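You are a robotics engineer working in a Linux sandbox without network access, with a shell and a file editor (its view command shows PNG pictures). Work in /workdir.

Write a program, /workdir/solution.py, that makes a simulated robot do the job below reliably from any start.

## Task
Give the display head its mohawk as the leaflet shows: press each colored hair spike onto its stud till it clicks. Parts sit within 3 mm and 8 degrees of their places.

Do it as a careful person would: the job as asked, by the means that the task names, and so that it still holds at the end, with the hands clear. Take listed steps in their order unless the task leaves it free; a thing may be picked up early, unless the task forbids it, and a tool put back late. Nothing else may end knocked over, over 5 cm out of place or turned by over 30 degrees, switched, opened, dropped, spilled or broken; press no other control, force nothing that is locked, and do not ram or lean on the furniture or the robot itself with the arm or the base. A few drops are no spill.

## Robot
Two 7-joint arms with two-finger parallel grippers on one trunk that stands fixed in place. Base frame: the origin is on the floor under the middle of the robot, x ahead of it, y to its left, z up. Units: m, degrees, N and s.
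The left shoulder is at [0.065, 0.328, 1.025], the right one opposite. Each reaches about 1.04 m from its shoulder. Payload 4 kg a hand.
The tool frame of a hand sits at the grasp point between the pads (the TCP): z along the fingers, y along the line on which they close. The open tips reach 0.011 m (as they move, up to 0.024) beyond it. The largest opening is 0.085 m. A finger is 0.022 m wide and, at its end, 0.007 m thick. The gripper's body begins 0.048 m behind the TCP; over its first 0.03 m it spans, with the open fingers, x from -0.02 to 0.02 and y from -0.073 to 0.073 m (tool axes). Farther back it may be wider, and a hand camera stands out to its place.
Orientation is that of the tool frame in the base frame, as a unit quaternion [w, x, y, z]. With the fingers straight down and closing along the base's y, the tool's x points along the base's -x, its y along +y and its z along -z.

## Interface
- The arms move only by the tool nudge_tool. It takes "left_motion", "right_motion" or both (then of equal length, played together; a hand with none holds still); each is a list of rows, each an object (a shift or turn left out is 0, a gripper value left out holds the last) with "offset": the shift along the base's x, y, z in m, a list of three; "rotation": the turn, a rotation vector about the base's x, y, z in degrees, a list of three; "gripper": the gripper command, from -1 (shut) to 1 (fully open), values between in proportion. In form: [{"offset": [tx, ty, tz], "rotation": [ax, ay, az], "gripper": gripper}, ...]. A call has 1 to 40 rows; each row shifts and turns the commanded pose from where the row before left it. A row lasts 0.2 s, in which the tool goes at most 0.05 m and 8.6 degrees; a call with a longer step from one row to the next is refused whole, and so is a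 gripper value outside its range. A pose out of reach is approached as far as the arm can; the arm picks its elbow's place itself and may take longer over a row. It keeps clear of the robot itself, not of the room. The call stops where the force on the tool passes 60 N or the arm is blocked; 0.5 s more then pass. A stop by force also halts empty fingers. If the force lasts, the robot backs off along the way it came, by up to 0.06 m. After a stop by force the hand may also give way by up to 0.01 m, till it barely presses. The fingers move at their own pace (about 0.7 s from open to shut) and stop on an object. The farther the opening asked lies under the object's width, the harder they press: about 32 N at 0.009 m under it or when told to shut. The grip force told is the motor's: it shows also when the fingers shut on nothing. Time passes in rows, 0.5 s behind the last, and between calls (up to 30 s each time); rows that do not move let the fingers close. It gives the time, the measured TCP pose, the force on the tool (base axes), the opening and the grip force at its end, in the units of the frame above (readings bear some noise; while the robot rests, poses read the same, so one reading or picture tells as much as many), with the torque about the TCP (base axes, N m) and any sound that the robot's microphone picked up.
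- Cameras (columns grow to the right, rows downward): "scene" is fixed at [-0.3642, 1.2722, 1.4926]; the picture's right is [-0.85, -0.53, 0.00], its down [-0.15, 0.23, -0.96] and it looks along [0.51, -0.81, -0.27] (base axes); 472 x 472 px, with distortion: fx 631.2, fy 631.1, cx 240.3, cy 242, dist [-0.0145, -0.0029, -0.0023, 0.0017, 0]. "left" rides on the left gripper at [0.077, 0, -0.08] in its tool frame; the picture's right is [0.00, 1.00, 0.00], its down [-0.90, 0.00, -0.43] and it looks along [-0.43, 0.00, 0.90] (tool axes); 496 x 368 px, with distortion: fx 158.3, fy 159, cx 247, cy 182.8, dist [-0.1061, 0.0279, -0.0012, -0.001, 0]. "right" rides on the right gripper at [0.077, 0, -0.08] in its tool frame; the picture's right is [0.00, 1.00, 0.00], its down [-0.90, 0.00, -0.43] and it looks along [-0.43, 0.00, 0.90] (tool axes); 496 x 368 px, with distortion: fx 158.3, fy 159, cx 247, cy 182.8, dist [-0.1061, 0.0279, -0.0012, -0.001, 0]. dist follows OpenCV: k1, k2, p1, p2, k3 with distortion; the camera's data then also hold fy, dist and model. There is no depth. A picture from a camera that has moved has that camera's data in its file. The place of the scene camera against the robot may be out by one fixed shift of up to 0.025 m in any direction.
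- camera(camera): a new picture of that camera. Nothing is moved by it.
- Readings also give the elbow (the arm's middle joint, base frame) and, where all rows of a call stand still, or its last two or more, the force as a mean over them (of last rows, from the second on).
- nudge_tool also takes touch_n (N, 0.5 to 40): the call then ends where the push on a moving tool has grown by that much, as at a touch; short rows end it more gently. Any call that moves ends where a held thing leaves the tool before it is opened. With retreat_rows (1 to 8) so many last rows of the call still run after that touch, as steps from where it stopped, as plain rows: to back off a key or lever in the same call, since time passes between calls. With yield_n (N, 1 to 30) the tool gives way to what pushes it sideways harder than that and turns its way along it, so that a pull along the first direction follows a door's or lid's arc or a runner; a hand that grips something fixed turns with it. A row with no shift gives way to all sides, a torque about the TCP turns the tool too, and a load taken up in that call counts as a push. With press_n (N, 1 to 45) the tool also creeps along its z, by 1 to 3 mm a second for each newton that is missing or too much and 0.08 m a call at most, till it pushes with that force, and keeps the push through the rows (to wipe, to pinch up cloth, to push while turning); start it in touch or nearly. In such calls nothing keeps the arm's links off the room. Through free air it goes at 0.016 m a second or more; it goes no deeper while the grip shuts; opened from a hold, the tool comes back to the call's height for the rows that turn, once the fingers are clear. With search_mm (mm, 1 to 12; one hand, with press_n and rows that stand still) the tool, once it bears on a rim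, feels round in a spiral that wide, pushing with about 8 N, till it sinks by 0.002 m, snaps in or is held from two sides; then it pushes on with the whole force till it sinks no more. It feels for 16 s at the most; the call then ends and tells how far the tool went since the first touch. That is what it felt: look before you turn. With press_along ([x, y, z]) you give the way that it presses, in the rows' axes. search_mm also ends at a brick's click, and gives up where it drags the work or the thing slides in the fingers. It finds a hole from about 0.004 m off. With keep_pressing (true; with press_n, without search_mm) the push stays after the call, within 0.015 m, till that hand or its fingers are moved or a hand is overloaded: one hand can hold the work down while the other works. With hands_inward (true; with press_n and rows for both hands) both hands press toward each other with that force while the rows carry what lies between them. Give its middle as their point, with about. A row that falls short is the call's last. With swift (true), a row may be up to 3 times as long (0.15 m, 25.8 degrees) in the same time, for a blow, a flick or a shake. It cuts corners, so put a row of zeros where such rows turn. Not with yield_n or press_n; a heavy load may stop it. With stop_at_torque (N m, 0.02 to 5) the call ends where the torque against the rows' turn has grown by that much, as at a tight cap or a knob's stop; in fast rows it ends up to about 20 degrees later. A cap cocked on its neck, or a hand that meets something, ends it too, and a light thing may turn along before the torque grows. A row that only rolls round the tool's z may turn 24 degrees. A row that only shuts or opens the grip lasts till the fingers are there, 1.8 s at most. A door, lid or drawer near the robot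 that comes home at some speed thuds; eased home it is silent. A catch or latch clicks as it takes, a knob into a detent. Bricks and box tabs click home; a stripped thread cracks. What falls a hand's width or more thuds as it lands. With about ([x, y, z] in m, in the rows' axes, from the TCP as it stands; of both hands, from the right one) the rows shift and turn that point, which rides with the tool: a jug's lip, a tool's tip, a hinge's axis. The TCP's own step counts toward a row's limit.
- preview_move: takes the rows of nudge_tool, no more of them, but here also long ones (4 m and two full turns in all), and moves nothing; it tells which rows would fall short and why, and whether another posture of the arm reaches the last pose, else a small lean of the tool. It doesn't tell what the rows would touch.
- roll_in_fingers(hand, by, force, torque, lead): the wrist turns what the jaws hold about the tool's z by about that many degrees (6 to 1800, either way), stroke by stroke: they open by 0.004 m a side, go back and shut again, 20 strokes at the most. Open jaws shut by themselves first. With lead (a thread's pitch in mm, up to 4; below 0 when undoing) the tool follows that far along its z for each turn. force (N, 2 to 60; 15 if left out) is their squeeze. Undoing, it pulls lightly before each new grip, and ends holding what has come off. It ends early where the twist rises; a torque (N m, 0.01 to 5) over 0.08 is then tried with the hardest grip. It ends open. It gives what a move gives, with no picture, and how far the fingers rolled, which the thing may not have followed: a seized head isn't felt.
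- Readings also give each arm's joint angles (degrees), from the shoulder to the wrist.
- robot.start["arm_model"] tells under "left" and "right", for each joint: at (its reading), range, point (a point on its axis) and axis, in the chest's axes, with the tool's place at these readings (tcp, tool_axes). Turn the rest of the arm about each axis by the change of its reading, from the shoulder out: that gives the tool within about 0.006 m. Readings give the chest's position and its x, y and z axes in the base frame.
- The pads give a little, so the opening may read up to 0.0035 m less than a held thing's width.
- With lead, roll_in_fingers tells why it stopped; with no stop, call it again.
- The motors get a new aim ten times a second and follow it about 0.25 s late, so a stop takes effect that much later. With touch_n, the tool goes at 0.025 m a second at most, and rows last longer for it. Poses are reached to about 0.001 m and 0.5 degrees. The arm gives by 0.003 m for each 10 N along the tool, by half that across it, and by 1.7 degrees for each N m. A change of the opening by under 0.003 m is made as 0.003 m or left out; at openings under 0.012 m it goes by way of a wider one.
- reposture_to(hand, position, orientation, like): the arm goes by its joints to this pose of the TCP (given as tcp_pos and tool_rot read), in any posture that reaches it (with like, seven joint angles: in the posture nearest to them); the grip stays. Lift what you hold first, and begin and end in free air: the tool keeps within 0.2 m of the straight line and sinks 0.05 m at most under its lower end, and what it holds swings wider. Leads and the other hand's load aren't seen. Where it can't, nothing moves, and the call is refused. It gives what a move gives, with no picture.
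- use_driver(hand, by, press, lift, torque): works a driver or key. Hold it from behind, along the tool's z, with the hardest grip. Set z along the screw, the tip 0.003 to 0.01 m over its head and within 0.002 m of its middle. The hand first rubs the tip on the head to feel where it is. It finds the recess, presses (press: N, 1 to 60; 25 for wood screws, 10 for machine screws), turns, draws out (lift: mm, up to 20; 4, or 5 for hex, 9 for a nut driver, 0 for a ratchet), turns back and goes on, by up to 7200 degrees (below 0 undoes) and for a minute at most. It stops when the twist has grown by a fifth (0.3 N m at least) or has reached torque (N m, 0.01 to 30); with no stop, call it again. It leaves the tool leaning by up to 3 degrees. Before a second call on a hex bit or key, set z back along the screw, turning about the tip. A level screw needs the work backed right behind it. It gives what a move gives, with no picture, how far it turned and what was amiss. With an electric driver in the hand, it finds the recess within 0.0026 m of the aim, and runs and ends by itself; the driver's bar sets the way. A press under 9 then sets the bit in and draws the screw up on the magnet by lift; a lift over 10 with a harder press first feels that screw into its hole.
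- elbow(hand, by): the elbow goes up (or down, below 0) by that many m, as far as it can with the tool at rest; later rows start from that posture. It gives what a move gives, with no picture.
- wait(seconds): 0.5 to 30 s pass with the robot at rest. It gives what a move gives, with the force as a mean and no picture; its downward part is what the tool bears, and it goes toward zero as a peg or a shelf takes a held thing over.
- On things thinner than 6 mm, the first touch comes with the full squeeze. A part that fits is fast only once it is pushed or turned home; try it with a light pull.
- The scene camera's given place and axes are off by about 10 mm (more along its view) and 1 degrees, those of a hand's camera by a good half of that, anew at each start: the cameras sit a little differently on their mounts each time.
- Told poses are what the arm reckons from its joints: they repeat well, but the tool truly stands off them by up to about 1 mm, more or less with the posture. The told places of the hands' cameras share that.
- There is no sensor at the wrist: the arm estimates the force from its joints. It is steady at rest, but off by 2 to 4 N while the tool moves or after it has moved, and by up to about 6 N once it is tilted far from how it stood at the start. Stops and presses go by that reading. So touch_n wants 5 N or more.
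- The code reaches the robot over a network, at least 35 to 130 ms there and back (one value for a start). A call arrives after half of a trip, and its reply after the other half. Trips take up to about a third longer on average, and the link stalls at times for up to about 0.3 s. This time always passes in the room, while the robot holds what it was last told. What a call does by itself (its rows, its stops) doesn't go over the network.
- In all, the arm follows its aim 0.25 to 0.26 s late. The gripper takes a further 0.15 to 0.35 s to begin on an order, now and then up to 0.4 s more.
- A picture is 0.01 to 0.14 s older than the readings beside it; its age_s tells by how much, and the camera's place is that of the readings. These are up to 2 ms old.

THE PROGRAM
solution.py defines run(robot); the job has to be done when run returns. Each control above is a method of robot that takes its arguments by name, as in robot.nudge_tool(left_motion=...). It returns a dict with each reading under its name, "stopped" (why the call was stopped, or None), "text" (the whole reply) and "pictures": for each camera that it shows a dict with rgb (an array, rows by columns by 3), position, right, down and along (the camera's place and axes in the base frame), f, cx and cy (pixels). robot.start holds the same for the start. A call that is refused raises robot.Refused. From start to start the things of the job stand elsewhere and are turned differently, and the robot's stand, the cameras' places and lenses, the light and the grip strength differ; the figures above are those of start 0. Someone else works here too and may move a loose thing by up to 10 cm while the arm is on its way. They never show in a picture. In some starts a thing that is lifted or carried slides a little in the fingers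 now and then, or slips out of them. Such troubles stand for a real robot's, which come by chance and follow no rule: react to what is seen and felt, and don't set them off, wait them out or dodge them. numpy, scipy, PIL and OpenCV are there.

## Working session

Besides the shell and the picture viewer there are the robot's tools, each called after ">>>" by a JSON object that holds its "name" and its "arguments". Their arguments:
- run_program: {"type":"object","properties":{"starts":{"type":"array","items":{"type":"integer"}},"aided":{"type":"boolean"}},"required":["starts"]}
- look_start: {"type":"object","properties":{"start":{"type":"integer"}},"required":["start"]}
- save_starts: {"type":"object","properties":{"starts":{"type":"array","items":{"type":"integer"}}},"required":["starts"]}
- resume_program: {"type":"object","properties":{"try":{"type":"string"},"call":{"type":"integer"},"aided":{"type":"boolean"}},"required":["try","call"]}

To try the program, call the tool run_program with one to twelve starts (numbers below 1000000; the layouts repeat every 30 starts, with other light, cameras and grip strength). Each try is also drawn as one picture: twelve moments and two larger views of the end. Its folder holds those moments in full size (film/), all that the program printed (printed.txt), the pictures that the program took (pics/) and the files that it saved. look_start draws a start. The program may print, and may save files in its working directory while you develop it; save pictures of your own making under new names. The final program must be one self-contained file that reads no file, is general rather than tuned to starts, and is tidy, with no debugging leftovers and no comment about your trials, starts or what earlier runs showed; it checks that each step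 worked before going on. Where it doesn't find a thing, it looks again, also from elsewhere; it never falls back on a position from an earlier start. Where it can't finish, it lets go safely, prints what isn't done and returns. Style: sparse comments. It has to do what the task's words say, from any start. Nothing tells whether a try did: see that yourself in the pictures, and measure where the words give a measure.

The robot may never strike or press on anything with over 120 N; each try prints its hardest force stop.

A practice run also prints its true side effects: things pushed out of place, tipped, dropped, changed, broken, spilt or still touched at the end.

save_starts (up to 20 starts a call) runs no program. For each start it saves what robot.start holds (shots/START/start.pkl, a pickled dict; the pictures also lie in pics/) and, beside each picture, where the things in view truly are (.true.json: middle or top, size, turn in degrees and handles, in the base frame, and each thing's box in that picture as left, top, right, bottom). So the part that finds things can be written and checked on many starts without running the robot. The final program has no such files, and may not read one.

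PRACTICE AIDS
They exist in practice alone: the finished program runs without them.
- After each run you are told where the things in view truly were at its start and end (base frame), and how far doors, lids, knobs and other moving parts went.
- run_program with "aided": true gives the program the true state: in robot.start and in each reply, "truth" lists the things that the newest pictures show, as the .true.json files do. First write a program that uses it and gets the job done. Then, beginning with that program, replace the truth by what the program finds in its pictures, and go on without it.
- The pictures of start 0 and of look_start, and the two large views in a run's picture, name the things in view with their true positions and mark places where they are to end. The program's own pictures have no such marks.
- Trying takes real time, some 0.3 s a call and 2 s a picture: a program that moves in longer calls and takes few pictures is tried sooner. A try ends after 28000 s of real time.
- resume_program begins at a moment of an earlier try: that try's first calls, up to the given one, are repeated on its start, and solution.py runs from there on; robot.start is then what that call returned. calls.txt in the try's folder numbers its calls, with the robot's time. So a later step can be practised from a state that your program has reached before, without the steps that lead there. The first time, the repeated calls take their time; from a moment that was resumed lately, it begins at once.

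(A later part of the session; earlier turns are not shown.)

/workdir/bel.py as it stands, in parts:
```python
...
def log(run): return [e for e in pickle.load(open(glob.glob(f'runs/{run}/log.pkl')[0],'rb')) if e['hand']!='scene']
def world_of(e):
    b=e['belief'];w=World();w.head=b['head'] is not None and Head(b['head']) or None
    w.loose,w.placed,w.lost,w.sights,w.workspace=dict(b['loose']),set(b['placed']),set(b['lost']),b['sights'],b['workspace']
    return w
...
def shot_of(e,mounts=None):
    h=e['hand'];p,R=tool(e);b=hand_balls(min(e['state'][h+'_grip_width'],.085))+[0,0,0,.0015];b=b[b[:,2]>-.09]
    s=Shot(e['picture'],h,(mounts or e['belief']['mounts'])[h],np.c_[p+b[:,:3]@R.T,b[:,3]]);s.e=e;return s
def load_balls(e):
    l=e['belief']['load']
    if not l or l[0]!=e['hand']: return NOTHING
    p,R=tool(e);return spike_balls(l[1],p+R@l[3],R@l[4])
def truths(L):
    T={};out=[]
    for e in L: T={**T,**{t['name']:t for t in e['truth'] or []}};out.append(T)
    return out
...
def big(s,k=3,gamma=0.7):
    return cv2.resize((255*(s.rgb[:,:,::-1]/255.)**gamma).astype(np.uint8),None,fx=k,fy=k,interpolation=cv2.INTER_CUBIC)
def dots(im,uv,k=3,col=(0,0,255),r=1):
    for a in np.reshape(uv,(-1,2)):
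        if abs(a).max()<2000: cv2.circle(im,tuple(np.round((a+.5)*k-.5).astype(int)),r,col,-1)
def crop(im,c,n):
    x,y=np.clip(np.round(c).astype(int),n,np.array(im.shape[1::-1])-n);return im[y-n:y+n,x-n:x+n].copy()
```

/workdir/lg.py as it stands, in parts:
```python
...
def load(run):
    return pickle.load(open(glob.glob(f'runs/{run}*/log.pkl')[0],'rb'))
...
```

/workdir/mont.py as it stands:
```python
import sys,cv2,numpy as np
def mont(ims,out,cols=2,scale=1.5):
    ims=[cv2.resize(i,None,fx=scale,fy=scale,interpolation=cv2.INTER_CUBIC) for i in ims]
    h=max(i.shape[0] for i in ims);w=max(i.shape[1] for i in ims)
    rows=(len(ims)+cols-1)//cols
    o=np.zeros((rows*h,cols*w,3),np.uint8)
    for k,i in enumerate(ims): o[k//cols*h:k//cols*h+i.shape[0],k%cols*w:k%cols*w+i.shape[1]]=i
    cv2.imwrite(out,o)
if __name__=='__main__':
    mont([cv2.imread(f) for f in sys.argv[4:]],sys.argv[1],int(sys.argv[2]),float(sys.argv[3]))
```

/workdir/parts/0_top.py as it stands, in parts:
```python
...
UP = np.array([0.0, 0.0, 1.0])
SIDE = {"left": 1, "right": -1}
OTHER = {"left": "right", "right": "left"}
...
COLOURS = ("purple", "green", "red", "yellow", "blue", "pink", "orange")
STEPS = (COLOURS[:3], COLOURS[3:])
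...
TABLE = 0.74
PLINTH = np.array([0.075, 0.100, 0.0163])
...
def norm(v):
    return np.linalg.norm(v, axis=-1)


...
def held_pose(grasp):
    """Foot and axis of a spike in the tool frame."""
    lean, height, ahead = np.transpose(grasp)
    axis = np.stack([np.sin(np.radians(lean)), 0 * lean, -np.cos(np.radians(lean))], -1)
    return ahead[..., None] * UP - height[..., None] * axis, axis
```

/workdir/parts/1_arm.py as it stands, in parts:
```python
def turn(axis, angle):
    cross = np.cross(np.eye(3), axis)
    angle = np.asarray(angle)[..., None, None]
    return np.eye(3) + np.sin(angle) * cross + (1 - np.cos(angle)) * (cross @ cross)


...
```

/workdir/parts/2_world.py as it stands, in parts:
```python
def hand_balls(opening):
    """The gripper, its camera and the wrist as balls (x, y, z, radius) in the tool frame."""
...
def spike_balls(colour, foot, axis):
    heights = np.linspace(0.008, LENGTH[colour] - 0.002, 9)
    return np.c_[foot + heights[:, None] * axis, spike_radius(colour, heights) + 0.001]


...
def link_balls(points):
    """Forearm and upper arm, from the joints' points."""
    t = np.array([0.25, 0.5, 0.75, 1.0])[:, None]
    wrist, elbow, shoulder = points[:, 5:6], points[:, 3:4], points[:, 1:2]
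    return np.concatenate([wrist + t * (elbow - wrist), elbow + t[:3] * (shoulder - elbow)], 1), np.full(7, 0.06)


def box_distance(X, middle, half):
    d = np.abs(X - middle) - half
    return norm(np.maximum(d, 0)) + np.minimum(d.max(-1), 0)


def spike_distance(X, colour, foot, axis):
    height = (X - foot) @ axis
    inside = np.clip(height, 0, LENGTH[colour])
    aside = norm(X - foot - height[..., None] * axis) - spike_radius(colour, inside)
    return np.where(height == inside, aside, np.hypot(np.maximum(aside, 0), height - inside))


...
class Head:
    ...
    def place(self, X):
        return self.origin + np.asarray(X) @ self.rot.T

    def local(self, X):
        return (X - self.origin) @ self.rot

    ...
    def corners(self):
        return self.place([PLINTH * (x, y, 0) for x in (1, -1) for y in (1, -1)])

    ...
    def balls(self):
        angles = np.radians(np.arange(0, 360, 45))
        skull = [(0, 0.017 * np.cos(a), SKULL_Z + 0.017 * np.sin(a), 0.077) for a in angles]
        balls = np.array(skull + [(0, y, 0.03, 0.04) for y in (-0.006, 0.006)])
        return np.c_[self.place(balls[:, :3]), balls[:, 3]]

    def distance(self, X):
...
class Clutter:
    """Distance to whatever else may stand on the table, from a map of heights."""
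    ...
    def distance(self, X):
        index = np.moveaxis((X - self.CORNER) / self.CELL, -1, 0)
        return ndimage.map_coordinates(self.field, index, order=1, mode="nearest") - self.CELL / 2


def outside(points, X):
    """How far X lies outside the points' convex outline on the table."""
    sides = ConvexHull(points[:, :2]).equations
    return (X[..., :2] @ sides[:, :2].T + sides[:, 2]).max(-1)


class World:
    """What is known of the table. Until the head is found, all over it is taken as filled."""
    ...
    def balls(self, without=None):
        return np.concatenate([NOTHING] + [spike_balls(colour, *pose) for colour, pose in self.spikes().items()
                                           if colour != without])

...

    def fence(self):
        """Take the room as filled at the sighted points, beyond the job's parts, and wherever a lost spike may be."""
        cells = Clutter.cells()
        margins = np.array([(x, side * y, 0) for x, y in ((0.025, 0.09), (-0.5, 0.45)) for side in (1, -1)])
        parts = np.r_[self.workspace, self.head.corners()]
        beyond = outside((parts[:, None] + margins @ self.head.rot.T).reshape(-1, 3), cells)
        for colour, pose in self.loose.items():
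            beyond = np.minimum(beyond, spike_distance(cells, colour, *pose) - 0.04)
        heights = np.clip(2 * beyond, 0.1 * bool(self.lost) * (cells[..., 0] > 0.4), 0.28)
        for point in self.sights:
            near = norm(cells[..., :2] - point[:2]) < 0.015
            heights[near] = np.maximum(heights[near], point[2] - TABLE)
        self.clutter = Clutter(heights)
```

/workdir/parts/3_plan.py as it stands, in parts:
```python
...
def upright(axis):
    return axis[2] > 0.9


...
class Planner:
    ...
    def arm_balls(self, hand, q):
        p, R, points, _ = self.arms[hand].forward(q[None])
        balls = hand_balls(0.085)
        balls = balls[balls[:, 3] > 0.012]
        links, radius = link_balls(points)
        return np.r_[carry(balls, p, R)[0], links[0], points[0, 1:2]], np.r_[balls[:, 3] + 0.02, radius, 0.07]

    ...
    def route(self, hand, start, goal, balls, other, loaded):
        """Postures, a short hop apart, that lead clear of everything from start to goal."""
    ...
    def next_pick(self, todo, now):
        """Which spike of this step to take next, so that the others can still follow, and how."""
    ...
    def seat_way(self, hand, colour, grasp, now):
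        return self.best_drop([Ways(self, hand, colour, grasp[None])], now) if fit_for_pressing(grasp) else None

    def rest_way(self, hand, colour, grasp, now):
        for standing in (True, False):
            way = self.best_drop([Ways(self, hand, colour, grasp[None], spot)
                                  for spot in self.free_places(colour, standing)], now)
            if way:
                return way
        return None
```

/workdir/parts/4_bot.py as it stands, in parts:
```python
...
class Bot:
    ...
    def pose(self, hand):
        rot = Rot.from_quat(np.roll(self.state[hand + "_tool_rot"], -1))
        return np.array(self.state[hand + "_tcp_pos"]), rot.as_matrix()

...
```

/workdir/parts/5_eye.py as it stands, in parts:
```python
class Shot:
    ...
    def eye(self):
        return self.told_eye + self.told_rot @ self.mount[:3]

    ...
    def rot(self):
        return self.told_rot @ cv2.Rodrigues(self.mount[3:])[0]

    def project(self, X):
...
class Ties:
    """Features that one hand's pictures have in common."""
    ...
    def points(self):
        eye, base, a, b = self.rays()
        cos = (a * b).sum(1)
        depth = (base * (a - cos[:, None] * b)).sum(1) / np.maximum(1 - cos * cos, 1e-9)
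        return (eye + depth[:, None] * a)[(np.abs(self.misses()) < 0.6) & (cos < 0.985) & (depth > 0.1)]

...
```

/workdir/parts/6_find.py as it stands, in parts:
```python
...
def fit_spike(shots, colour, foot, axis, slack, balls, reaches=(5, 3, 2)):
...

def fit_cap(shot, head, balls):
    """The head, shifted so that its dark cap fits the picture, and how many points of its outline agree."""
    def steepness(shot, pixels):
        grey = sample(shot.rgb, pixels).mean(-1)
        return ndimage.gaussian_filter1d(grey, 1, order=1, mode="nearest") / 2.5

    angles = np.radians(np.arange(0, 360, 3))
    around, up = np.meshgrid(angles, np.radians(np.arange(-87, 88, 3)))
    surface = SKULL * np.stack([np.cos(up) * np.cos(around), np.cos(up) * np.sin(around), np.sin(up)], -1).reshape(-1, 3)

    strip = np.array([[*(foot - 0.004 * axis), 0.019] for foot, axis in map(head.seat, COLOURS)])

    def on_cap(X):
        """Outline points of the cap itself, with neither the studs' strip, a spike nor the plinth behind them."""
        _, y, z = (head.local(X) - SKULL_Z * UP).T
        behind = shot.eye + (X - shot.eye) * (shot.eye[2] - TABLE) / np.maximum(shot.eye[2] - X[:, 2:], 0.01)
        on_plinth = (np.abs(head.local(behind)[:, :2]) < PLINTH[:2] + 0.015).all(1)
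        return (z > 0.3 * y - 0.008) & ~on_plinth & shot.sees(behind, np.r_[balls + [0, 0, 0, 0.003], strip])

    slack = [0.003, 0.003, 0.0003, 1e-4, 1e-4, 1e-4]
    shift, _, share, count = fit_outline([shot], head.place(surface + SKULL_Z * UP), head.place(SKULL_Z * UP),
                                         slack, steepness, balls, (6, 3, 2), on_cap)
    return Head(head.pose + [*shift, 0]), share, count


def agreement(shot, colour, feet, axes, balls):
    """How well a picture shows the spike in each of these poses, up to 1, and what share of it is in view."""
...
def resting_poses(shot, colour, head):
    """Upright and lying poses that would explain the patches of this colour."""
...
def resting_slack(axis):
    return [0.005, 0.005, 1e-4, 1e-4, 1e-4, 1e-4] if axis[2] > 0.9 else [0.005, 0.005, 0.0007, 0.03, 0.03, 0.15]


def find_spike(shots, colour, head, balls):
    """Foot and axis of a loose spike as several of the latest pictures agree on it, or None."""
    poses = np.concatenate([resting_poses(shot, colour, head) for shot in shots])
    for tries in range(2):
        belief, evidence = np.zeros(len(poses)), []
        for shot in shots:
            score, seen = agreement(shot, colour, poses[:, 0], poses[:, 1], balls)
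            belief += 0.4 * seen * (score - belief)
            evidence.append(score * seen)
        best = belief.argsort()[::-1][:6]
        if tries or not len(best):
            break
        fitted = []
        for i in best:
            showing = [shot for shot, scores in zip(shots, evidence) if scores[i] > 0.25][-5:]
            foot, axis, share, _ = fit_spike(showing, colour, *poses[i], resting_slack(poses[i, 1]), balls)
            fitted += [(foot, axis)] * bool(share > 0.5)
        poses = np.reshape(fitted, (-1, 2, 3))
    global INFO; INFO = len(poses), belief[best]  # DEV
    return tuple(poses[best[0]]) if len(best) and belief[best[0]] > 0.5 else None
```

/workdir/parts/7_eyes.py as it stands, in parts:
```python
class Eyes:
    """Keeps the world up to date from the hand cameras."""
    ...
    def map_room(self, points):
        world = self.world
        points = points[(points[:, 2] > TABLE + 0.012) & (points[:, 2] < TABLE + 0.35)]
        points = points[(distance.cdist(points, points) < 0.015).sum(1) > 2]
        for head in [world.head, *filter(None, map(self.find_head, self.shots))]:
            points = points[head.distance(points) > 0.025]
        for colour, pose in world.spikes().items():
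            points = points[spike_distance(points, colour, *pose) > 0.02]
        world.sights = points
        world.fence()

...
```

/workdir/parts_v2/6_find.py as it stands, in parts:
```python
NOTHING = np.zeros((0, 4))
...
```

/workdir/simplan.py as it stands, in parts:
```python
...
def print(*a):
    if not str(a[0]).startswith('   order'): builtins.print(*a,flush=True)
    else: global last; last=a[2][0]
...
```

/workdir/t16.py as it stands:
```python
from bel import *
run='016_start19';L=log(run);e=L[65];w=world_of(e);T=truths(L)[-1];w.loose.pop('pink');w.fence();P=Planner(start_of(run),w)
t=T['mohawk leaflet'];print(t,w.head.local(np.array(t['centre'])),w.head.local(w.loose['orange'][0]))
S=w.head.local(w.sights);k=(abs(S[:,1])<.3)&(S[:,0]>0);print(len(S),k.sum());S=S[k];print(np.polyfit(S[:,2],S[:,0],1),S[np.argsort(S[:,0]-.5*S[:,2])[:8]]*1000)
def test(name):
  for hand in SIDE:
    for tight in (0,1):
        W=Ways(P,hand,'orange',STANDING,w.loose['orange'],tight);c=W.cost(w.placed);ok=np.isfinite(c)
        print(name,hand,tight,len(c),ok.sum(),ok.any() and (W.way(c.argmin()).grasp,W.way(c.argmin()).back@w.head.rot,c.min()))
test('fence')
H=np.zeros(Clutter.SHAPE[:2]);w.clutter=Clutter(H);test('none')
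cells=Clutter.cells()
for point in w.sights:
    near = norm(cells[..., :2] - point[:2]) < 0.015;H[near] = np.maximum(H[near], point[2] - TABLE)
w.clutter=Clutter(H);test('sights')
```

```bash
cd /workdir; sed -i 's/def fit_cap(shot, head, balls):/def fit_cap(shot, head, balls, reaches=(3, 3, 2)):/; s/slack, steepness, balls, (6, 3, 2), on_cap)/slack, steepness, balls, reaches, on_cap)/' parts/6_find.py
cat > t21.py <<'E'
from bel import *
D=pickle.load(open('tmp/D.pkl','rb'));A=np.load('tmp/A.npy');rng=np.random.default_rng(0)
for reaches in((3,2),(3,3,2),(4,3,2)):
 for off in(0,0.003,0.012,0.03):
  out=[[],[]]
  for i,(run,c,E,pt,R,B) in enumerate(D):
    if c=='purple' and run[9:] in('2','28'): continue
    for k,e in enumerate(E):
        s=shot_of(e);w=world_of(e);a=rng.uniform(0,7);h0=Head(w.head.pose+[off*np.cos(a),off*np.sin(a),0,0])
        h,share,n=fit_cap(s,h0,np.r_[w.balls(),load_balls(e)],reaches)
        out[k].append([norm(A[i,k,0]+A[i,k,2]+(B@(h.origin-w.head.origin))[:2]*1000),share,n])
  for k in(0,1):
    o=np.array(out[k]);print(reaches,off,k,'err',np.median(o[:,0]).round(1),np.sort(o[:,0])[-4:].round(1),'share lo',np.sort(o[:,1])[:5].round(2),'hi',np.sort(o[:,1])[-8:].round(2)) if off<.01 else print(reaches,off,k,'share',np.percentile(o[:,1],[25,50,75,90]).round(2))
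E
python t21.py
```

```text
(3, 2) 0 0 err 0.8 [1.6 1.6 2.6 3.8] share lo [0.35 0.48 0.55 0.55 0.68] hi [1. 1. 1. 1. 1. 1. 1. 1.]
(3, 2) 0 1 err 0.6 [1.2 1.4 1.6 1.7] share lo [0.73 0.75 0.76 0.78 0.8 ] hi [1. 1. 1. 1. 1. 1. 1. 1.]
(3, 2) 0.003 0 err 0.8 [1.6 2.2 3.2 6.2] share lo [0.35 0.43 0.47 0.52 0.57] hi [1. 1. 1. 1. 1. 1. 1. 1.]
(3, 2) 0.003 1 err 0.6 [1.3 1.4 1.5 1.7] share lo [0.7  0.75 0.76 0.78 0.83] hi [1. 1. 1. 1. 1. 1. 1. 1.]
(3, 2) 0.012 0 share [0.14 0.36 0.76 0.99]
(3, 2) 0.012 1 share [0.13 0.52 1.   1.  ]
(3, 2) 0.03 0 share [0.06 0.16 0.22 0.48]
(3, 2) 0.03 1 share [0.06 0.16 0.28 0.44]
(3, 3, 2) 0 0 err 0.8 [1.5 1.6 2.6 3.8] share lo [0.35 0.48 0.55 0.55 0.57] hi [1. 1. 1. 1. 1. 1. 1. 1.]
(3, 3, 2) 0 1 err 0.6 [1.2 1.4 1.6 1.7] share lo [0.73 0.75 0.76 0.78 0.8 ] hi [1. 1. 1. 1. 1. 1. 1. 1.]
(3, 3, 2) 0.003 0 err 0.8 [1.7 1.7 2.6 5.9] share lo [0.35 0.47 0.57 0.59 0.68] hi [1. 1. 1. 1. 1. 1. 1. 1.]
(3, 3, 2) 0.003 1 err 0.7 [1.3 1.5 1.6 1.7] share lo [0.71 0.73 0.74 0.75 0.78] hi [1. 1. 1. 1. 1. 1. 1. 1.]
(3, 3, 2) 0.012 0 share [0.26 0.75 0.93 0.99]
(3, 3, 2) 0.012 1 share [0.33 0.87 1.   1.  ]
(3, 3, 2) 0.03 0 share [0.12 0.16 0.26 0.73]
(3, 3, 2) 0.03 1 share [0.07 0.18 0.72 1.  ]
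(4, 3, 2) 0 0 err 0.8 [1.6 1.8 2.6 5.9] share lo [0.35 0.48 0.5  0.55 0.55] hi [1. 1. 1. 1. 1. 1. 1. 1.]
(4, 3, 2) 0 1 err 0.6 [1.2 1.4 1.6 1.7] share lo [0.72 0.73 0.75 0.78 0.8 ] hi [1. 1. 1. 1. 1. 1. 1. 1.]
(4, 3, 2) 0.003 0 err 0.9 [1.5 1.7 2.3 3.3] share lo [0.35 0.37 0.47 0.52 0.54] hi [1. 1. 1. 1. 1. 1. 1. 1.]
(4, 3, 2) 0.003 1 err 0.6 [1.3 1.4 1.6 1.7] share lo [0.71 0.72 0.76 0.78 0.8 ] hi [1. 1. 1. 1. 1. 1. 1. 1.]
(4, 3, 2) 0.012 0 share [0.39 0.85 0.94 0.98]
(4, 3, 2) 0.012 1 share [0.18 0.87 1.   1.  ]
(4, 3, 2) 0.03 0 share [0.13 0.21 0.42 0.91]
(4, 3, 2) 0.03 1 share [0.07 0.18 0.3  0.98]
```

```bash
cd /workdir; sed -i 's/def fit_cap(shot, head, balls, reaches=(3, 3, 2)):/def fit_cap(shot, head, balls):/; s/slack, steepness, balls, reaches, on_cap)/slack, steepness, balls, (3, 2), on_cap)/' parts/6_find.py
python - <<'E'
def sub(f,a,b):
    s=open(f).read(); assert s.count(a)==1,(f,a); open(f,'w').write(s.replace(a,b))
sub('parts/1_arm.py','''    t = np.array([0.25, 0.5, 0.75, 1.0])[:, None]
    wrist, elbow, shoulder = points[:, 5:6], points[:, 3:4], points[:, 1:2]
    return np.concatenate([wrist + t * (elbow - wrist), elbow + t[:3] * (shoulder - elbow)], 1), np.full(7, 0.06)
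''','''    t = np.array([0.25, 0.5, 0.75, 1.0])[:, None]
    wrist, elbow, shoulder = points[:, 5:6], points[:, 3:4], points[:, 1:2]
    return np.concatenate([wrist + t * (elbow - wrist), elbow + t[:2] * (shoulder - elbow)], 1), np.full(6, 0.06)
''')
sub('parts/3_plan.py',"np.r_[balls[:, 3] + 0.02, radius, 0.07]","np.r_[balls[:, 3] + 0.02, radius, 0.13]")
E
cat > mc.py <<'E'
import sys,pickle,json,glob,time,builtins
exec(''.join(open(f).read() for f in sorted(glob.glob('parts/[0-3]_*.py'))))
np.set_printoptions(precision=2,suppress=True,linewidth=200)
def print(*a):
    if not str(a[0]).startswith('   '): builtins.print(*a,flush=True)
def scene(s,rng):
    T={}
    for k in (s,s+30,s+60):
        for f in glob.glob(f'shots/{k}/pics/*.true.json'):
            for t in json.load(open(f))['things']: T[t['name']]=t
    st=pickle.load(open(f'shots/{s}/start.pkl','rb'))
    w=World();w.lost=set();h=T['display head'];H=w.head=Head([*h['centre'][:2],0.74,np.radians(h['yaw']+90)])
    for c in COLOURS:
        w.loose[c]=(np.r_[T[c+' hair spike']['centre'][:2],0.74],UP) if c+' hair spike' in T else (w.head.place([0.05,-0.2,0]),UP)
    w.leaf=max(0.075,max(H.local(p[0])[0] for p in w.loose.values())+.012)+rng.uniform(.03,.08);w.home=H
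    y,z=rng.uniform([-.21,.015],[.66,.26],(500,2)).T
    S=[np.c_[w.leaf+.71*z,y,z],rng.uniform([0,.29,.018],[.045,.335,.021],(10,3)),rng.uniform([-.07,.44,.1],[.07,.51,.18],(60,3))]
    w.sights=H.place(np.concatenate(S))
    return st,w
def finish(w): w.workspace=np.array([p[0] for p in w.loose.values() if upright(p[1])]);w.fence()
def move_head(w,rng):
    H=w.head
    for _ in range(1000):
        a,d=rng.uniform([0,.04],[7,.1]);v=np.array([np.cos(a)*d,np.sin(a)*d,0]);G=Head([*H.place(v),H.pose[3]+rng.uniform(-.05,.05)])
        if v[0]+.075<w.leaf-.02 and v[0]>-.1 and min(box_distance(G.local(p[0]),0,PLINTH) for p in w.loose.values())>.012+.02: w.head=G;return v
def move_spike(w,rng):
    for _ in range(1000):
        c=COLOURS[rng.integers(7)];a,d=rng.uniform([0,.04],[7,.1]);f=w.loose[c][0]+[np.cos(a)*d,np.sin(a)*d,0];l=w.head.local(f)
        if -.18<l[0]<w.leaf-.03 and -.27<l[1]<.27 and box_distance(l,0,PLINTH)>.03 and min(norm(f-p[0]) for o,p in w.loose.items() if o!=c)>.04: w.loose[c]=f,UP;return c,l
def play(st,w,log=False):
    P=Planner(st,w);now=dict(P.parked);out=[];bad=False
    for step in STEPS:
        while todo:=[c for c in step if c not in w.placed]:
            c,pick=P.next_pick(todo,now)
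            if pick is None:
                out.append('NO WAY '+str([(c,w.head.local(w.loose[c][0])[:2].round(3).tolist()) for c in todo]));return True,out
            h=pick.hand;o=P.parked[OTHER[h]]
            if log and P.route(h,P.parked[h],pick.q,hand_balls(pick.opening),o,False) is None: out.append('NO ROUTE')
            del w.loose[c]
            seat=c in todo and P.seat_way(h,c,pick.grasp,pick.q)
            if not seat:
                rest=P.rest_way(h,c,pick.grasp,pick.q);out.append(f'{c} relay {pick.grasp*[1,1e3,1e3]}');w.loose[c]=rest.place;w.fence()
                if len(out)>8: return True,out
                continue
            if log and P.route(h,pick.q,seat.q,np.r_[hand_balls(0.023),spike_balls(c,*held_pose(pick.grasp))],o,True) is None: out.append('NO ROUTE2')
            w.placed.add(c)
    return False,out
if __name__=='__main__':
  mode=sys.argv[1]
  for k in eval(sys.argv[2]):
    rng=np.random.default_rng(k);st,w=scene(k%30,rng);t0=time.time()
    v={'head':move_head,'spike':move_spike,'none':lambda *a:0}[mode](w,rng);finish(w)
    print(k,v,'leaf %.3f'%w.leaf,*play(st,w,len(sys.argv)>3),round(time.time()-t0))
E
export OMP_NUM_THREADS=1 OPENBLAS_NUM_THREADS=1; (timeout 560 python mc.py head "range(0,40,2)" > tmp/mc_a.txt 2>&1 &) ; timeout 560 python mc.py head "range(1,40,2)" > tmp/mc_b.txt 2>&1; cat tmp/mc_a.txt tmp/mc_b.txt | cut -c1-200
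```

```text
0 [ 0.08 -0.01  0.  ] leaf 0.200 False [] 39
2 [-0.04 -0.01  0.  ] leaf 0.118 False [] 34
4 [ 0.06 -0.02  0.  ] leaf 0.201 False [] 40
6 [0.05 0.02 0.  ] leaf 0.188 False [] 40
8 [-0.03 -0.07  0.  ] leaf 0.196 False [] 38
10 [ 0.08 -0.    0.  ] leaf 0.239 False [] 42
12 [ 0.05 -0.01  0.  ] leaf 0.153 False [] 40
14 [-0.05  0.    0.  ] leaf 0.147 False [] 36
16 [-0.1  -0.01  0.  ] leaf 0.183 False [] 36
18 [-0.04  0.02  0.  ] leaf 0.132 False [] 36
20 [0.07 0.   0.  ] leaf 0.183 False [] 35
22 [ 0.04 -0.    0.  ] leaf 0.148 False [] 37
24 None leaf 0.122 False [] 35
26 [0.02 0.06 0.  ] leaf 0.193 True ["NO WAY [('yellow', [0.108, -0.003])]"] 35
28 [-0.1   0.01  0.  ] leaf 0.148 False [] 33
1 [-0.06 -0.01  0.  ] leaf 0.131 False [] 37
3 [-0.1   0.03  0.  ] leaf 0.155 False [] 34
5 [ 0.06 -0.    0.  ] leaf 0.165 False [] 37
7 [ 0.05 -0.    0.  ] leaf 0.148 False [] 40
9 [-0.04  0.02  0.  ] leaf 0.174 False [] 32
11 [ 0.04 -0.02  0.  ] leaf 0.136 False [] 40
13 [-0.04  0.03  0.  ] leaf 0.203 False [] 33
15 [ 0.   -0.05  0.  ] leaf 0.140 False [] 37
17 [-0.02 -0.04  0.  ] leaf 0.149 False [] 37
19 [0.03 0.04 0.  ] leaf 0.196 False [] 35
21 [0.06 0.01 0.  ] leaf 0.182 False [] 37
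23 [0.04 0.01 0.  ] leaf 0.169 False [] 35
25 [ 0.07 -0.01  0.  ] leaf 0.171 False [] 40
27 [-0.09 -0.01  0.  ] leaf 0.189 False [] 36
29 None leaf 0.108 False [] 36Traceback (most recent call last):
  File "<stdin>", line 3, in <module>
  File "<stdin>", line 2, in sub
AssertionError: ('parts/1_arm.py', '    t = np.array([0.25, 0.5, 0.75, 1.0])[:, None]\n    wrist, elbow, shoulder = points[:, 5:6], points[:, 3:4], points[:, 1:2]\n    return np.concatenate([wrist + t * (elbow - wrist), elbow + t[:3] * (shoulder - elbow)], 1), np.full(7, 0.06)\n')
```

```bash
cd /workdir; grep -n "def link_balls" -A 6 parts/*.py; head -3 parts/2_world.py; python - <<'E'
def sub(f,a,b):
    s=open(f).read(); assert s.count(a)==1,(f,a); open(f,'w').write(s.replace(a,b))
sub('parts/2_world.py','elbow + t[:3] * (shoulder - elbow)], 1), np.full(7, 0.06)','elbow + t[:2] * (shoulder - elbow)], 1), np.full(6, 0.06)')
sub('parts/3_plan.py',"np.r_[balls[:, 3] + 0.02, radius, 0.07]","np.r_[balls[:, 3] + 0.02, radius, 0.13]")
E
python t16.py | tail -12; python mc.py head "[26]"
```

```text
parts/2_world.py:28:def link_balls(points):
parts/2_world.py-29-    """Forearm and upper arm, from the joints' points."""
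parts/2_world.py-30-    t = np.array([0.25, 0.5, 0.75, 1.0])[:, None]
parts/2_world.py-31-    wrist, elbow, shoulder = points[:, 5:6], points[:, 3:4], points[:, 1:2]
parts/2_world.py-32-    return np.concatenate([wrist + t * (elbow - wrist), elbow + t[:3] * (shoulder - elbow)], 1), np.full(7, 0.06)
parts/2_world.py-33-
parts/2_world.py-34-
def hand_balls(opening):
    """The gripper, its camera and the wrist as balls (x, y, z, radius) in the tool frame."""
    y = 500 * opening
fence left 0 0 0 False
fence left 1 0 0 False
fence right 0 0 0 False
fence right 1 0 0 False
none left 0 0 0 False
none left 1 40 40 (array([72.  ,  0.05,  0.02]), array([-0.34,  0.94,  0.  ]), np.float64(2.174986533907888))
none right 0 0 0 False
none right 1 67 67 (array([72.  ,  0.03,  0.02]), array([-0.17, -0.98, -0.  ]), np.float64(2.028903900374756))
sights left 0 0 0 False
sights left 1 14 14 (array([60.  ,  0.03,  0.02]), array([-0.34,  0.94,  0.  ]), np.float64(2.598093804017125))
sights right 0 0 0 False
sights right 1 54 54 (array([72.  ,  0.03,  0.02]), array([-0.17, -0.98, -0.  ]), np.float64(2.028903900374756))
26 [0.02 0.06 0.  ] leaf 0.193 True ["NO WAY [('yellow', [0.108, -0.003])]"] 32
```

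```bash
cd /workdir; python - <<'E'
def sub(f,a,b):
    s=open(f).read(); assert s.count(a)==1,(f,a); open(f,'w').write(s.replace(a,b))
s=open('parts/2_world.py').read();i=s.index('    def fence(self):')
open('parts/2_world.py','w').write(s[:i]+'''    def leaflet(self, cells):
        """The heights of the leaflet leaning behind the head, as far as it is sighted, and the other sights."""
        X, cells = self.head.local(self.sights), self.head.local(cells)
        behind = (X[:, 0] > 0.04) & (np.abs(X[:, 1]) < 0.25)
        trios = X[behind][np.random.default_rng(0).integers(behind.sum(), size=(100, 3))] if behind.sum() > 50 else []
        terms = np.c_[X[:, :2], np.ones(len(X))]
        planes = [np.linalg.lstsq(np.c_[trio[:, :2], np.ones(3)], trio[:, 2], None)[0] for trio in trios]
        on = max((behind & (np.abs(terms @ plane - X[:, 2]) < 0.008) for plane in planes), key=sum, default=behind)
        if on.sum() <= 50:
            return np.inf, self.sights
        plane = np.linalg.lstsq(terms[on], X[on, 2], None)[0]
        sighted = (cells[..., 1] > X[on, 1].min()) & (cells[..., 1] < X[on, 1].max()) & (cells[..., 0] > 0)
        return np.where(sighted, cells[..., :2] @ plane[:2] + plane[2] + 0.008, np.inf), self.sights[~on]

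    def fence(self):
        """Take the room as filled at the sighted things, beyond the job's parts, and wherever a lost spike may be."""
        cells = Clutter.cells()
        margins = np.array([(x, side * y, 0) for x, y in ((0.025, 0.09), (-0.5, 0.45)) for side in (1, -1)])
        parts = np.r_[self.workspace, self.head.corners()]
        beyond = outside((parts[:, None] + margins @ self.head.rot.T).reshape(-1, 3), cells)
        for colour, pose in self.loose.items():
            beyond = np.minimum(beyond, spike_distance(cells, colour, *pose) - 0.04)
        leaflet, sights = self.leaflet(cells)
        heights = np.where(np.isfinite(leaflet), leaflet, 2 * beyond)
        heights = np.clip(heights, 0.1 * bool(self.lost) * (cells[..., 0] > 0.4), 0.28)
        for point in sights:
            near = norm(cells[..., :2] - point[:2]) < 0.015
            heights[near] = np.maximum(heights[near], point[2] - TABLE)
        self.clutter = Clutter(heights)
''')
E
python t16.py | tail -12 | head -4; python mc.py head "[26]"
cat > t22.py <<'E'
from bel import *
ims=[]
for run in sorted(glob.glob('runs/016_*')):
    L=log(run[5:]);e=L[26];w=world_of(e);T=truths(L)[-1];t0=time.time();w.fence();dt=time.time()-t0
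    H=(w.clutter.field<=0).sum(2);im=cv2.applyColorMap(np.uint8(H*9),cv2.COLORMAP_JET);im=cv2.resize(im,None,fx=5,fy=5,interpolation=0)
    px=lambda X:np.round((np.asarray(X)[...,:2]-Clutter.CORNER[:2])[...,::-1]*500+2).astype(int)
    for n,t in T.items():
        B=np.array([[a,b,0] for a,b in((1,1),(1,-1),(-1,-1),(-1,1))])*t['size']/2@turn(UP,np.radians(t['yaw'])).T+t['centre']
        cv2.polylines(im,[px(B)],True,(255,255,255))
    ims.append(im[::-1,::-1][60:]);print(run,dt,len(w.sights),len(w.leaflet(Clutter.cells())[1]))
mont(ims,'tmp/a.png',2,1)
E
python t22.py
```

```text
fence left 0 0 0 False
fence left 1 0 0 False
fence right 0 0 0 False
fence right 1 28 28 (array([60.  ,  0.03,  0.02]), array([ 0., -1., -0.]), np.float64(2.4766636437537035))
26 [0.02 0.06 0.  ] leaf 0.193 False [] 36
runs/016_start19 0.40659427642822266 1091 493
runs/016_start2 0.3259286880493164 932 367
runs/016_start26 0.41306447982788086 1143 518
runs/016_start28 0.3543093204498291 934 433
runs/016_start7 0.3326146602630615 913 367
runs/016_start9 0.2729651927947998 798 290
```

View /workdir/tmp/a.png

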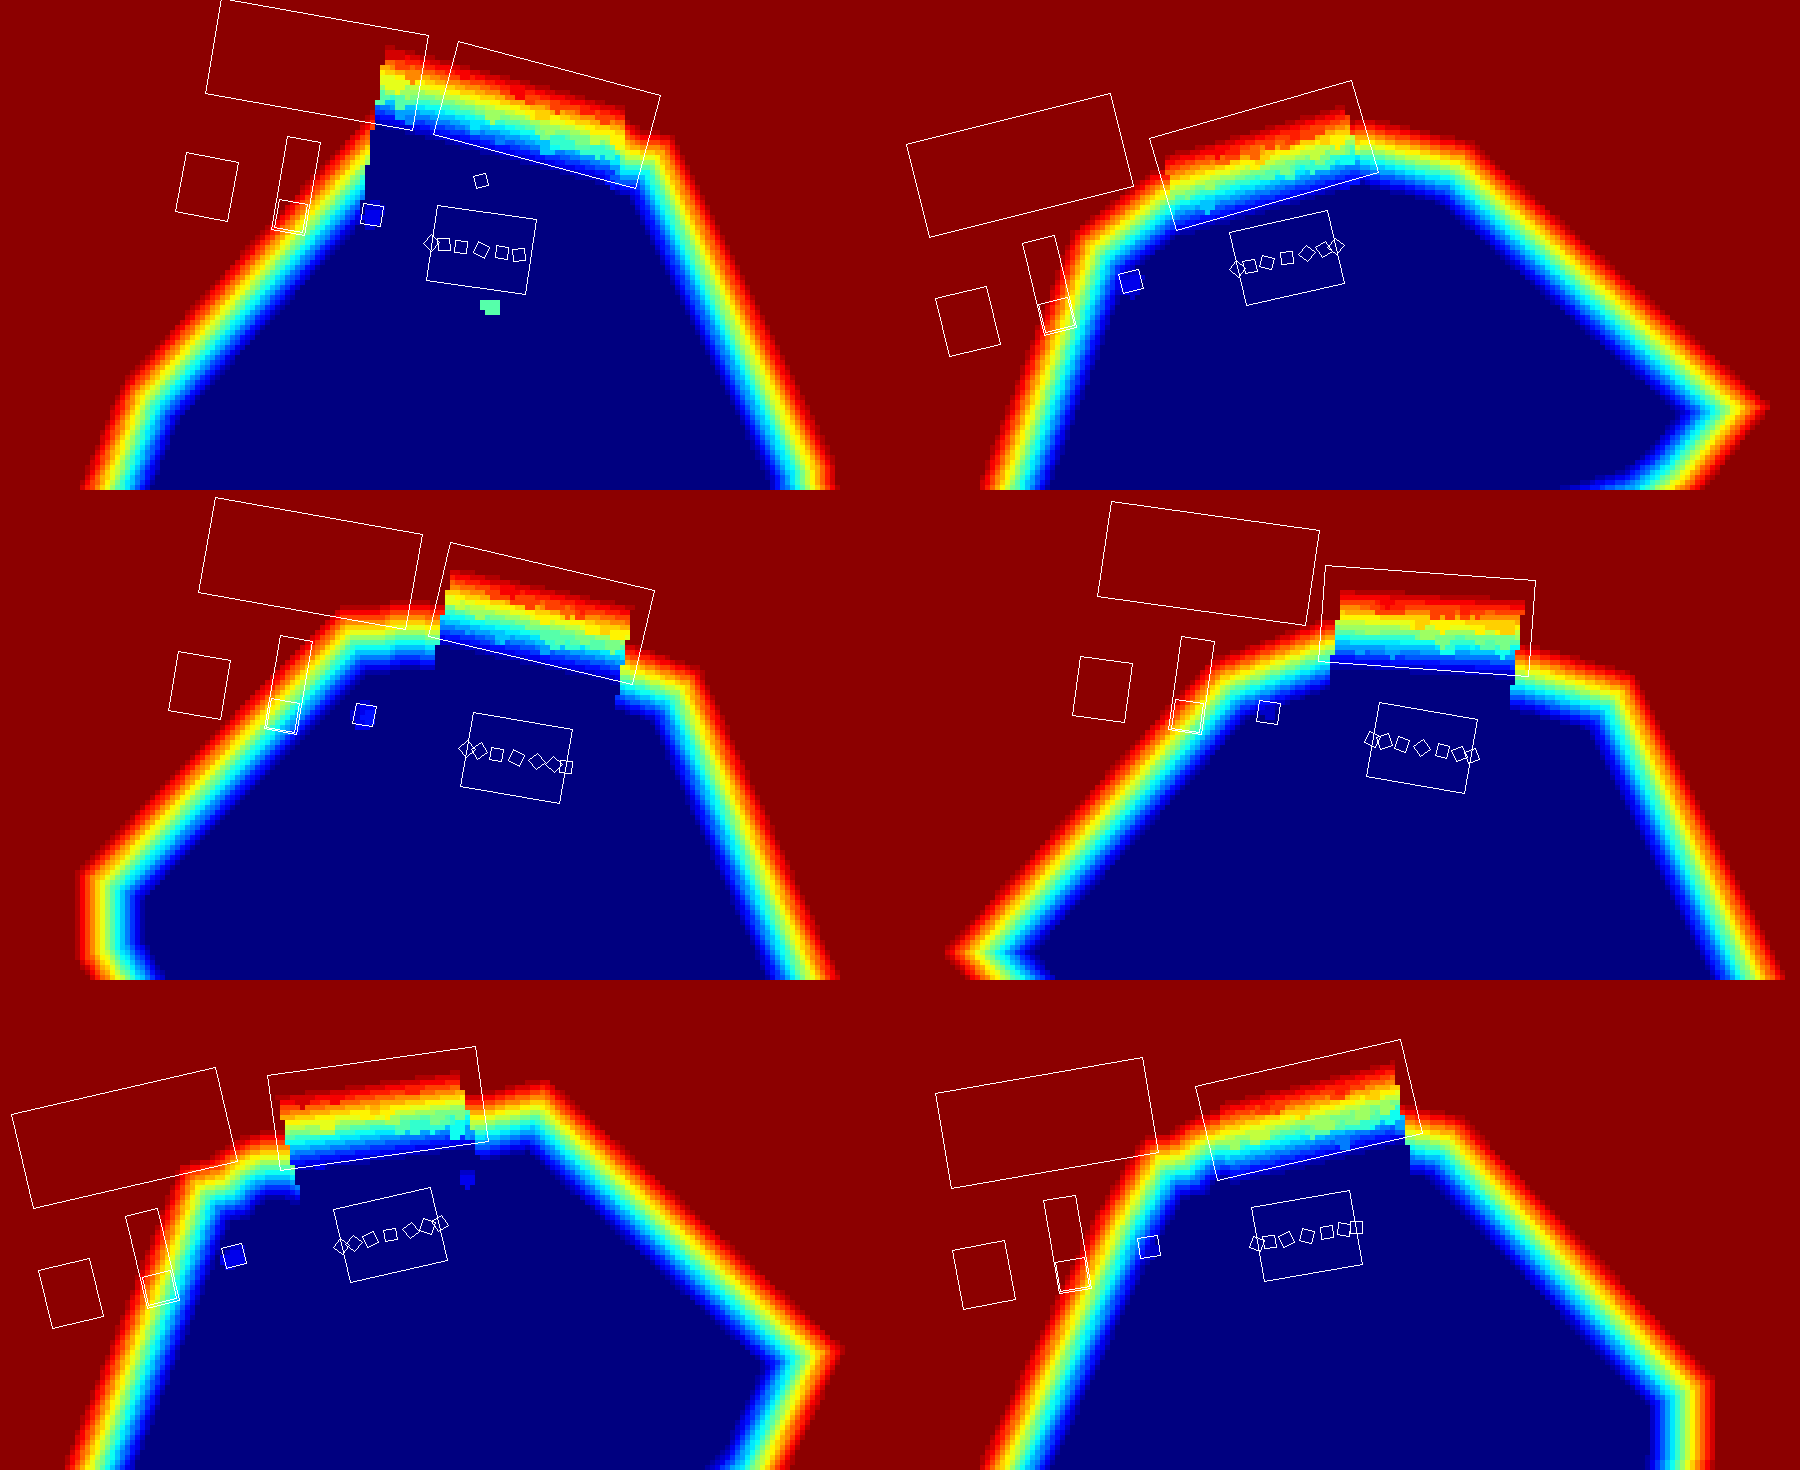

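```bash
cd /workdir; cat > t23.py <<'E'
from bel import *
import bel
L=log('016_start19');TT=truths(L)
idx=[i for i,e in enumerate(L) if e['tag']=='search'][:4];S=[shot_of(L[i]) for i in idx];w=world_of(L[idx[-1]]);T=TT[idx[-1]]
f=np.r_[T['orange hair spike']['centre'][:2],.74];B=np.r_[w.head.balls(),w.balls()]
print([agreement(s,'orange',f[None],UP[None],B) for s in S]);r=find_spike(S,'orange',w.head,B);print(r,f,bel.INFO)
print([agreement(s,'orange',r[0][None],r[1][None],B) for s in S])
ims=[]
for s in S:
    im=big(s,5);dots(im,s.project(r[0]+np.linspace(0,.07,8)[:,None]*r[1]),5,(255,255,0),2);dots(im,s.project(f+np.linspace(0,.07,8)[:,None]*UP),5,(0,255,0),2);ims.append(crop(im,s.project(f)*5,200))
mont(ims,'tmp/a.png',4,1)
E
python t23.py
```

```text
[(array([0.]), array([0.])), (array([0.]), array([0.])), (array([1.]), array([1.])), (array([1.]), array([1.]))]
(array([ 0.81, -0.08,  0.75]), array([ 0.47,  0.88, -0.07])) [ 0.81 -0.07  0.74] (6, array([0.64, 0.64, 0.64, 0.64, 0.64, 0.64]))
[(array([0.]), array([0.])), (array([0.]), array([0.])), (array([1.]), array([1.])), (array([1.]), array([1.]))]
```

View /workdir/tmp/a.png

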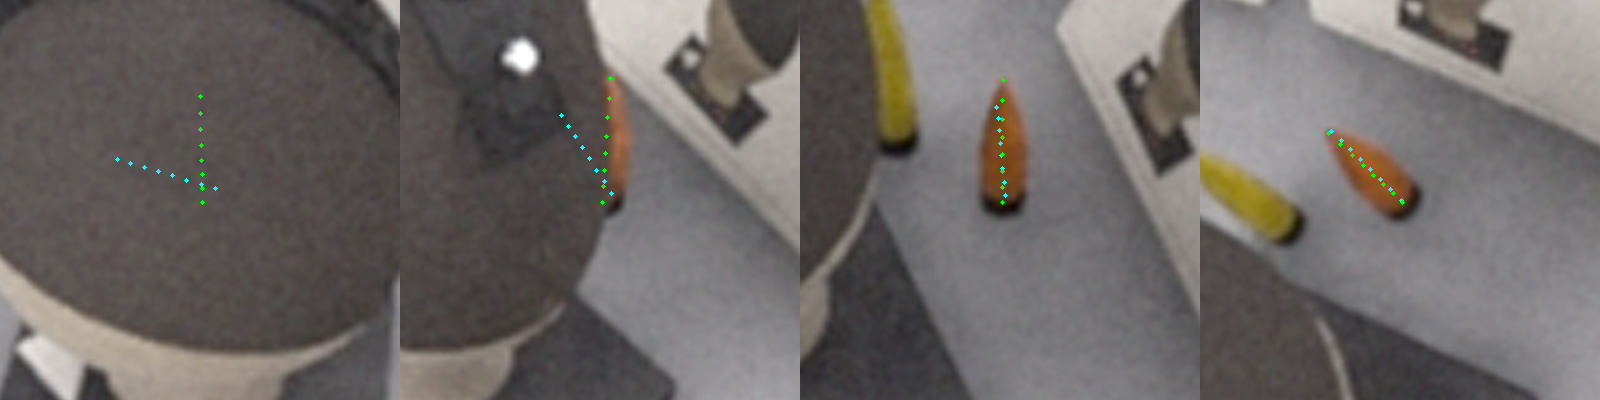

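```bash
cd /workdir; python - <<'E'
def sub(f,a,b):
    s=open(f).read(); assert s.count(a)==1,(f,a); open(f,'w').write(s.replace(a,b))
s=open('parts/6_find.py').read();i=s.index('def find_spike(')
open('parts/6_find.py','w').write(s[:i]+'''def beliefs(shots, colour, poses, balls):
    """For each pose, how far the pictures bear it out, the later ones counting more; and what each one says."""
    belief, evidence = np.zeros(len(poses)), []
    for shot in shots:
        score, seen = agreement(shot, colour, poses[:, 0], poses[:, 1], balls)
        belief += 0.4 * seen * (score - belief)
        evidence.append(score * seen)
    return belief, np.transpose(evidence)


def find_spike(shots, colour, head, balls):
    """Foot and axis of a loose spike as several pictures agree on it; None also while it might stand or lie."""
    poses = np.concatenate([resting_poses(shot, colour, head) for shot in shots])
    belief, evidence = beliefs(shots, colour, poses, balls)
    best = {True: (0, None), False: (0, None)}
    for standing in best:
        for i in [i for i in belief.argsort()[::-1] if upright(poses[i, 1]) == standing and belief[i] > 0.3][:4]:
            showing = [shot for shot, score in zip(shots, evidence[i]) if score > 0.25][-5:]
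            *pose, share, _ = fit_spike(showing, colour, *poses[i], resting_slack(poses[i, 1]), balls)
            support = beliefs(shots, colour, np.array([pose]), balls)[0][0]
            if min(share, support) > 0.5 and share + support > best[standing][0]:
                best[standing] = share + support, tuple(pose)
    global INFO; INFO = np.round([best[True][0], best[False][0]], 2)  # DEV
    lead = best[True][0] - best[False][0]
    return best[lead > 0][1] if abs(lead) > 0.12 else None
''')
sub('parts/6_find.py','1e-4, 1e-4, 1e-4, 1e-4] if axis[2] > 0.9 else','1e-4, 1e-4, 1e-4, 1e-4] if upright(axis) else')
sub('parts/2_world.py','''        return np.where(sighted, cells[..., :2] @ plane[:2] + plane[2] + 0.008, np.inf), self.sights[~on]''',
'''        apart = ~behind | (np.abs(terms @ plane - X[:, 2]) > 0.03)
        return np.where(sighted, cells[..., :2] @ plane[:2] + plane[2] + 0.008, np.inf), self.sights[apart]''')
sub('parts/7_eyes.py','''        points = points[(points[:, 2] > TABLE + 0.012) & (points[:, 2] < TABLE + 0.35)]
        points = points[(distance.cdist(points, points) < 0.015).sum(1) > 2]
''','''        points = np.unique(points[(points[:, 2] > TABLE + 0.012) & (points[:, 2] < TABLE + 0.35)], axis=0)
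        points = points[(distance.cdist(points, points) < 0.015).sum(1) > 3]
''')
E
python t23.py | sed -n 2p
cat > t24.py <<'E'
from bel import *
import bel
ims=[]
for run in sorted(glob.glob('runs/016_*')):
    L=log(run[5:]);n=[i for i,e in enumerate(L) if e['tag'] not in('start','survey')][0];M=L[n]['belief']['mounts'];S=[shot_of(e,M) for e in L[:n]];w=world_of(L[n]);T=truths(L)[-1]
    out=[];t0=time.time();T0=truths(L)[n]
    for c in COLOURS:
        r=find_spike(S,c,w.head,w.head.balls());out.append('%s %s'%(r and round(norm(r[0][:2]-T0[c+' hair spike']['centre'][:2])*1000,1),bel.INFO))
    print(run,*out,round(time.time()-t0,1))
    class B: load_balls=lambda s,h:NOTHING;pose=lambda s,h:(UP,np.eye(3))
    E=Eyes.__new__(Eyes);E.world,E.bot,E.shots=w,B(),S;E.map_room(np.concatenate([Ties([s for s in S if s.hand==h]).points() for h in SIDE]))
    H=(w.clutter.field<=0).sum(2);im=cv2.applyColorMap(np.uint8(H*9),cv2.COLORMAP_JET);im=cv2.resize(im,None,fx=4,fy=4,interpolation=0)
    px=lambda X:np.round((np.asarray(X)[...,:2]-Clutter.CORNER[:2])[...,::-1]*400+2).astype(int)
    for n,t in T.items():
        Bx=np.array([[a,b,0] for a,b in((1,1),(1,-1),(-1,-1),(-1,1))])*t['size']/2@turn(UP,np.radians(t['yaw'])).T+t['centre']
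        cv2.polylines(im,[px(Bx)],True,(255,255,255))
    ims.append(im[::-1,::-1][60:-60,60:-60]);print(len(w.sights))
mont(ims,'tmp/a.png',3,1)
E
python t24.py
```

```text
None [ 0.81 -0.07  0.74] [1.6  1.51]
runs/016_start19 1.5 [1.98 1.29] 1.9 [1.95 1.11] 1.4 [1.98 1.33] 1.0 [1.54 0.  ] 0.9 [1.99 0.  ] 1.2 [1.99 0.  ] None [0 0] 4.9
946
runs/016_start2 1.1 [1.99 1.35] 1.0 [1.95 0.  ] 0.9 [2.   1.26] 1.4 [1.98 0.  ] 0.8 [1.91 0.  ] 0.8 [1.98 0.  ] 2.2 [1.98 1.66] 4.6
766
runs/016_start26 0.9 [1.98 1.35] 1.7 [1.97 1.27] 0.3 [1.99 0.  ] 1.4 [1.76 1.55] 1.0 [1.99 1.43] 0.4 [2.   1.22] 3.4 [1.99 1.7 ] 4.5
954
runs/016_start28 2.4 [2. 0.] 1.9 [1.99 1.49] 3.0 [2.   1.39] 0.2 [1.91 0.  ] 1.3 [1.99 1.19] 3.2 [1.99 1.27] 1.9 [1.68 0.  ] 4.9
785
runs/016_start7 2.6 [1.97 1.27] 0.8 [1.93 0.  ] 1.4 [1.94 1.25] 1.3 [1.94 0.  ] 1.6 [1.96 0.  ] 0.9 [2. 0.] 2.4 [1.95 1.65] 5.0
777
runs/016_start9 0.9 [1.93 0.  ] 1.5 [1.95 1.37] 2.1 [2. 0.] 2.1 [1.98 1.35] 2.5 [1.97 0.  ] 1.5 [1.95 0.  ] 2.1 [1.97 1.61] 5.1
653Traceback (most recent call last):
  File "/workdir/t23.py", line 7, in <module>
    print([agreement(s,'orange',r[0][None],r[1][None],B) for s in S])
                                ~^^^
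TypeError: 'NoneType' object is not subscriptable
```

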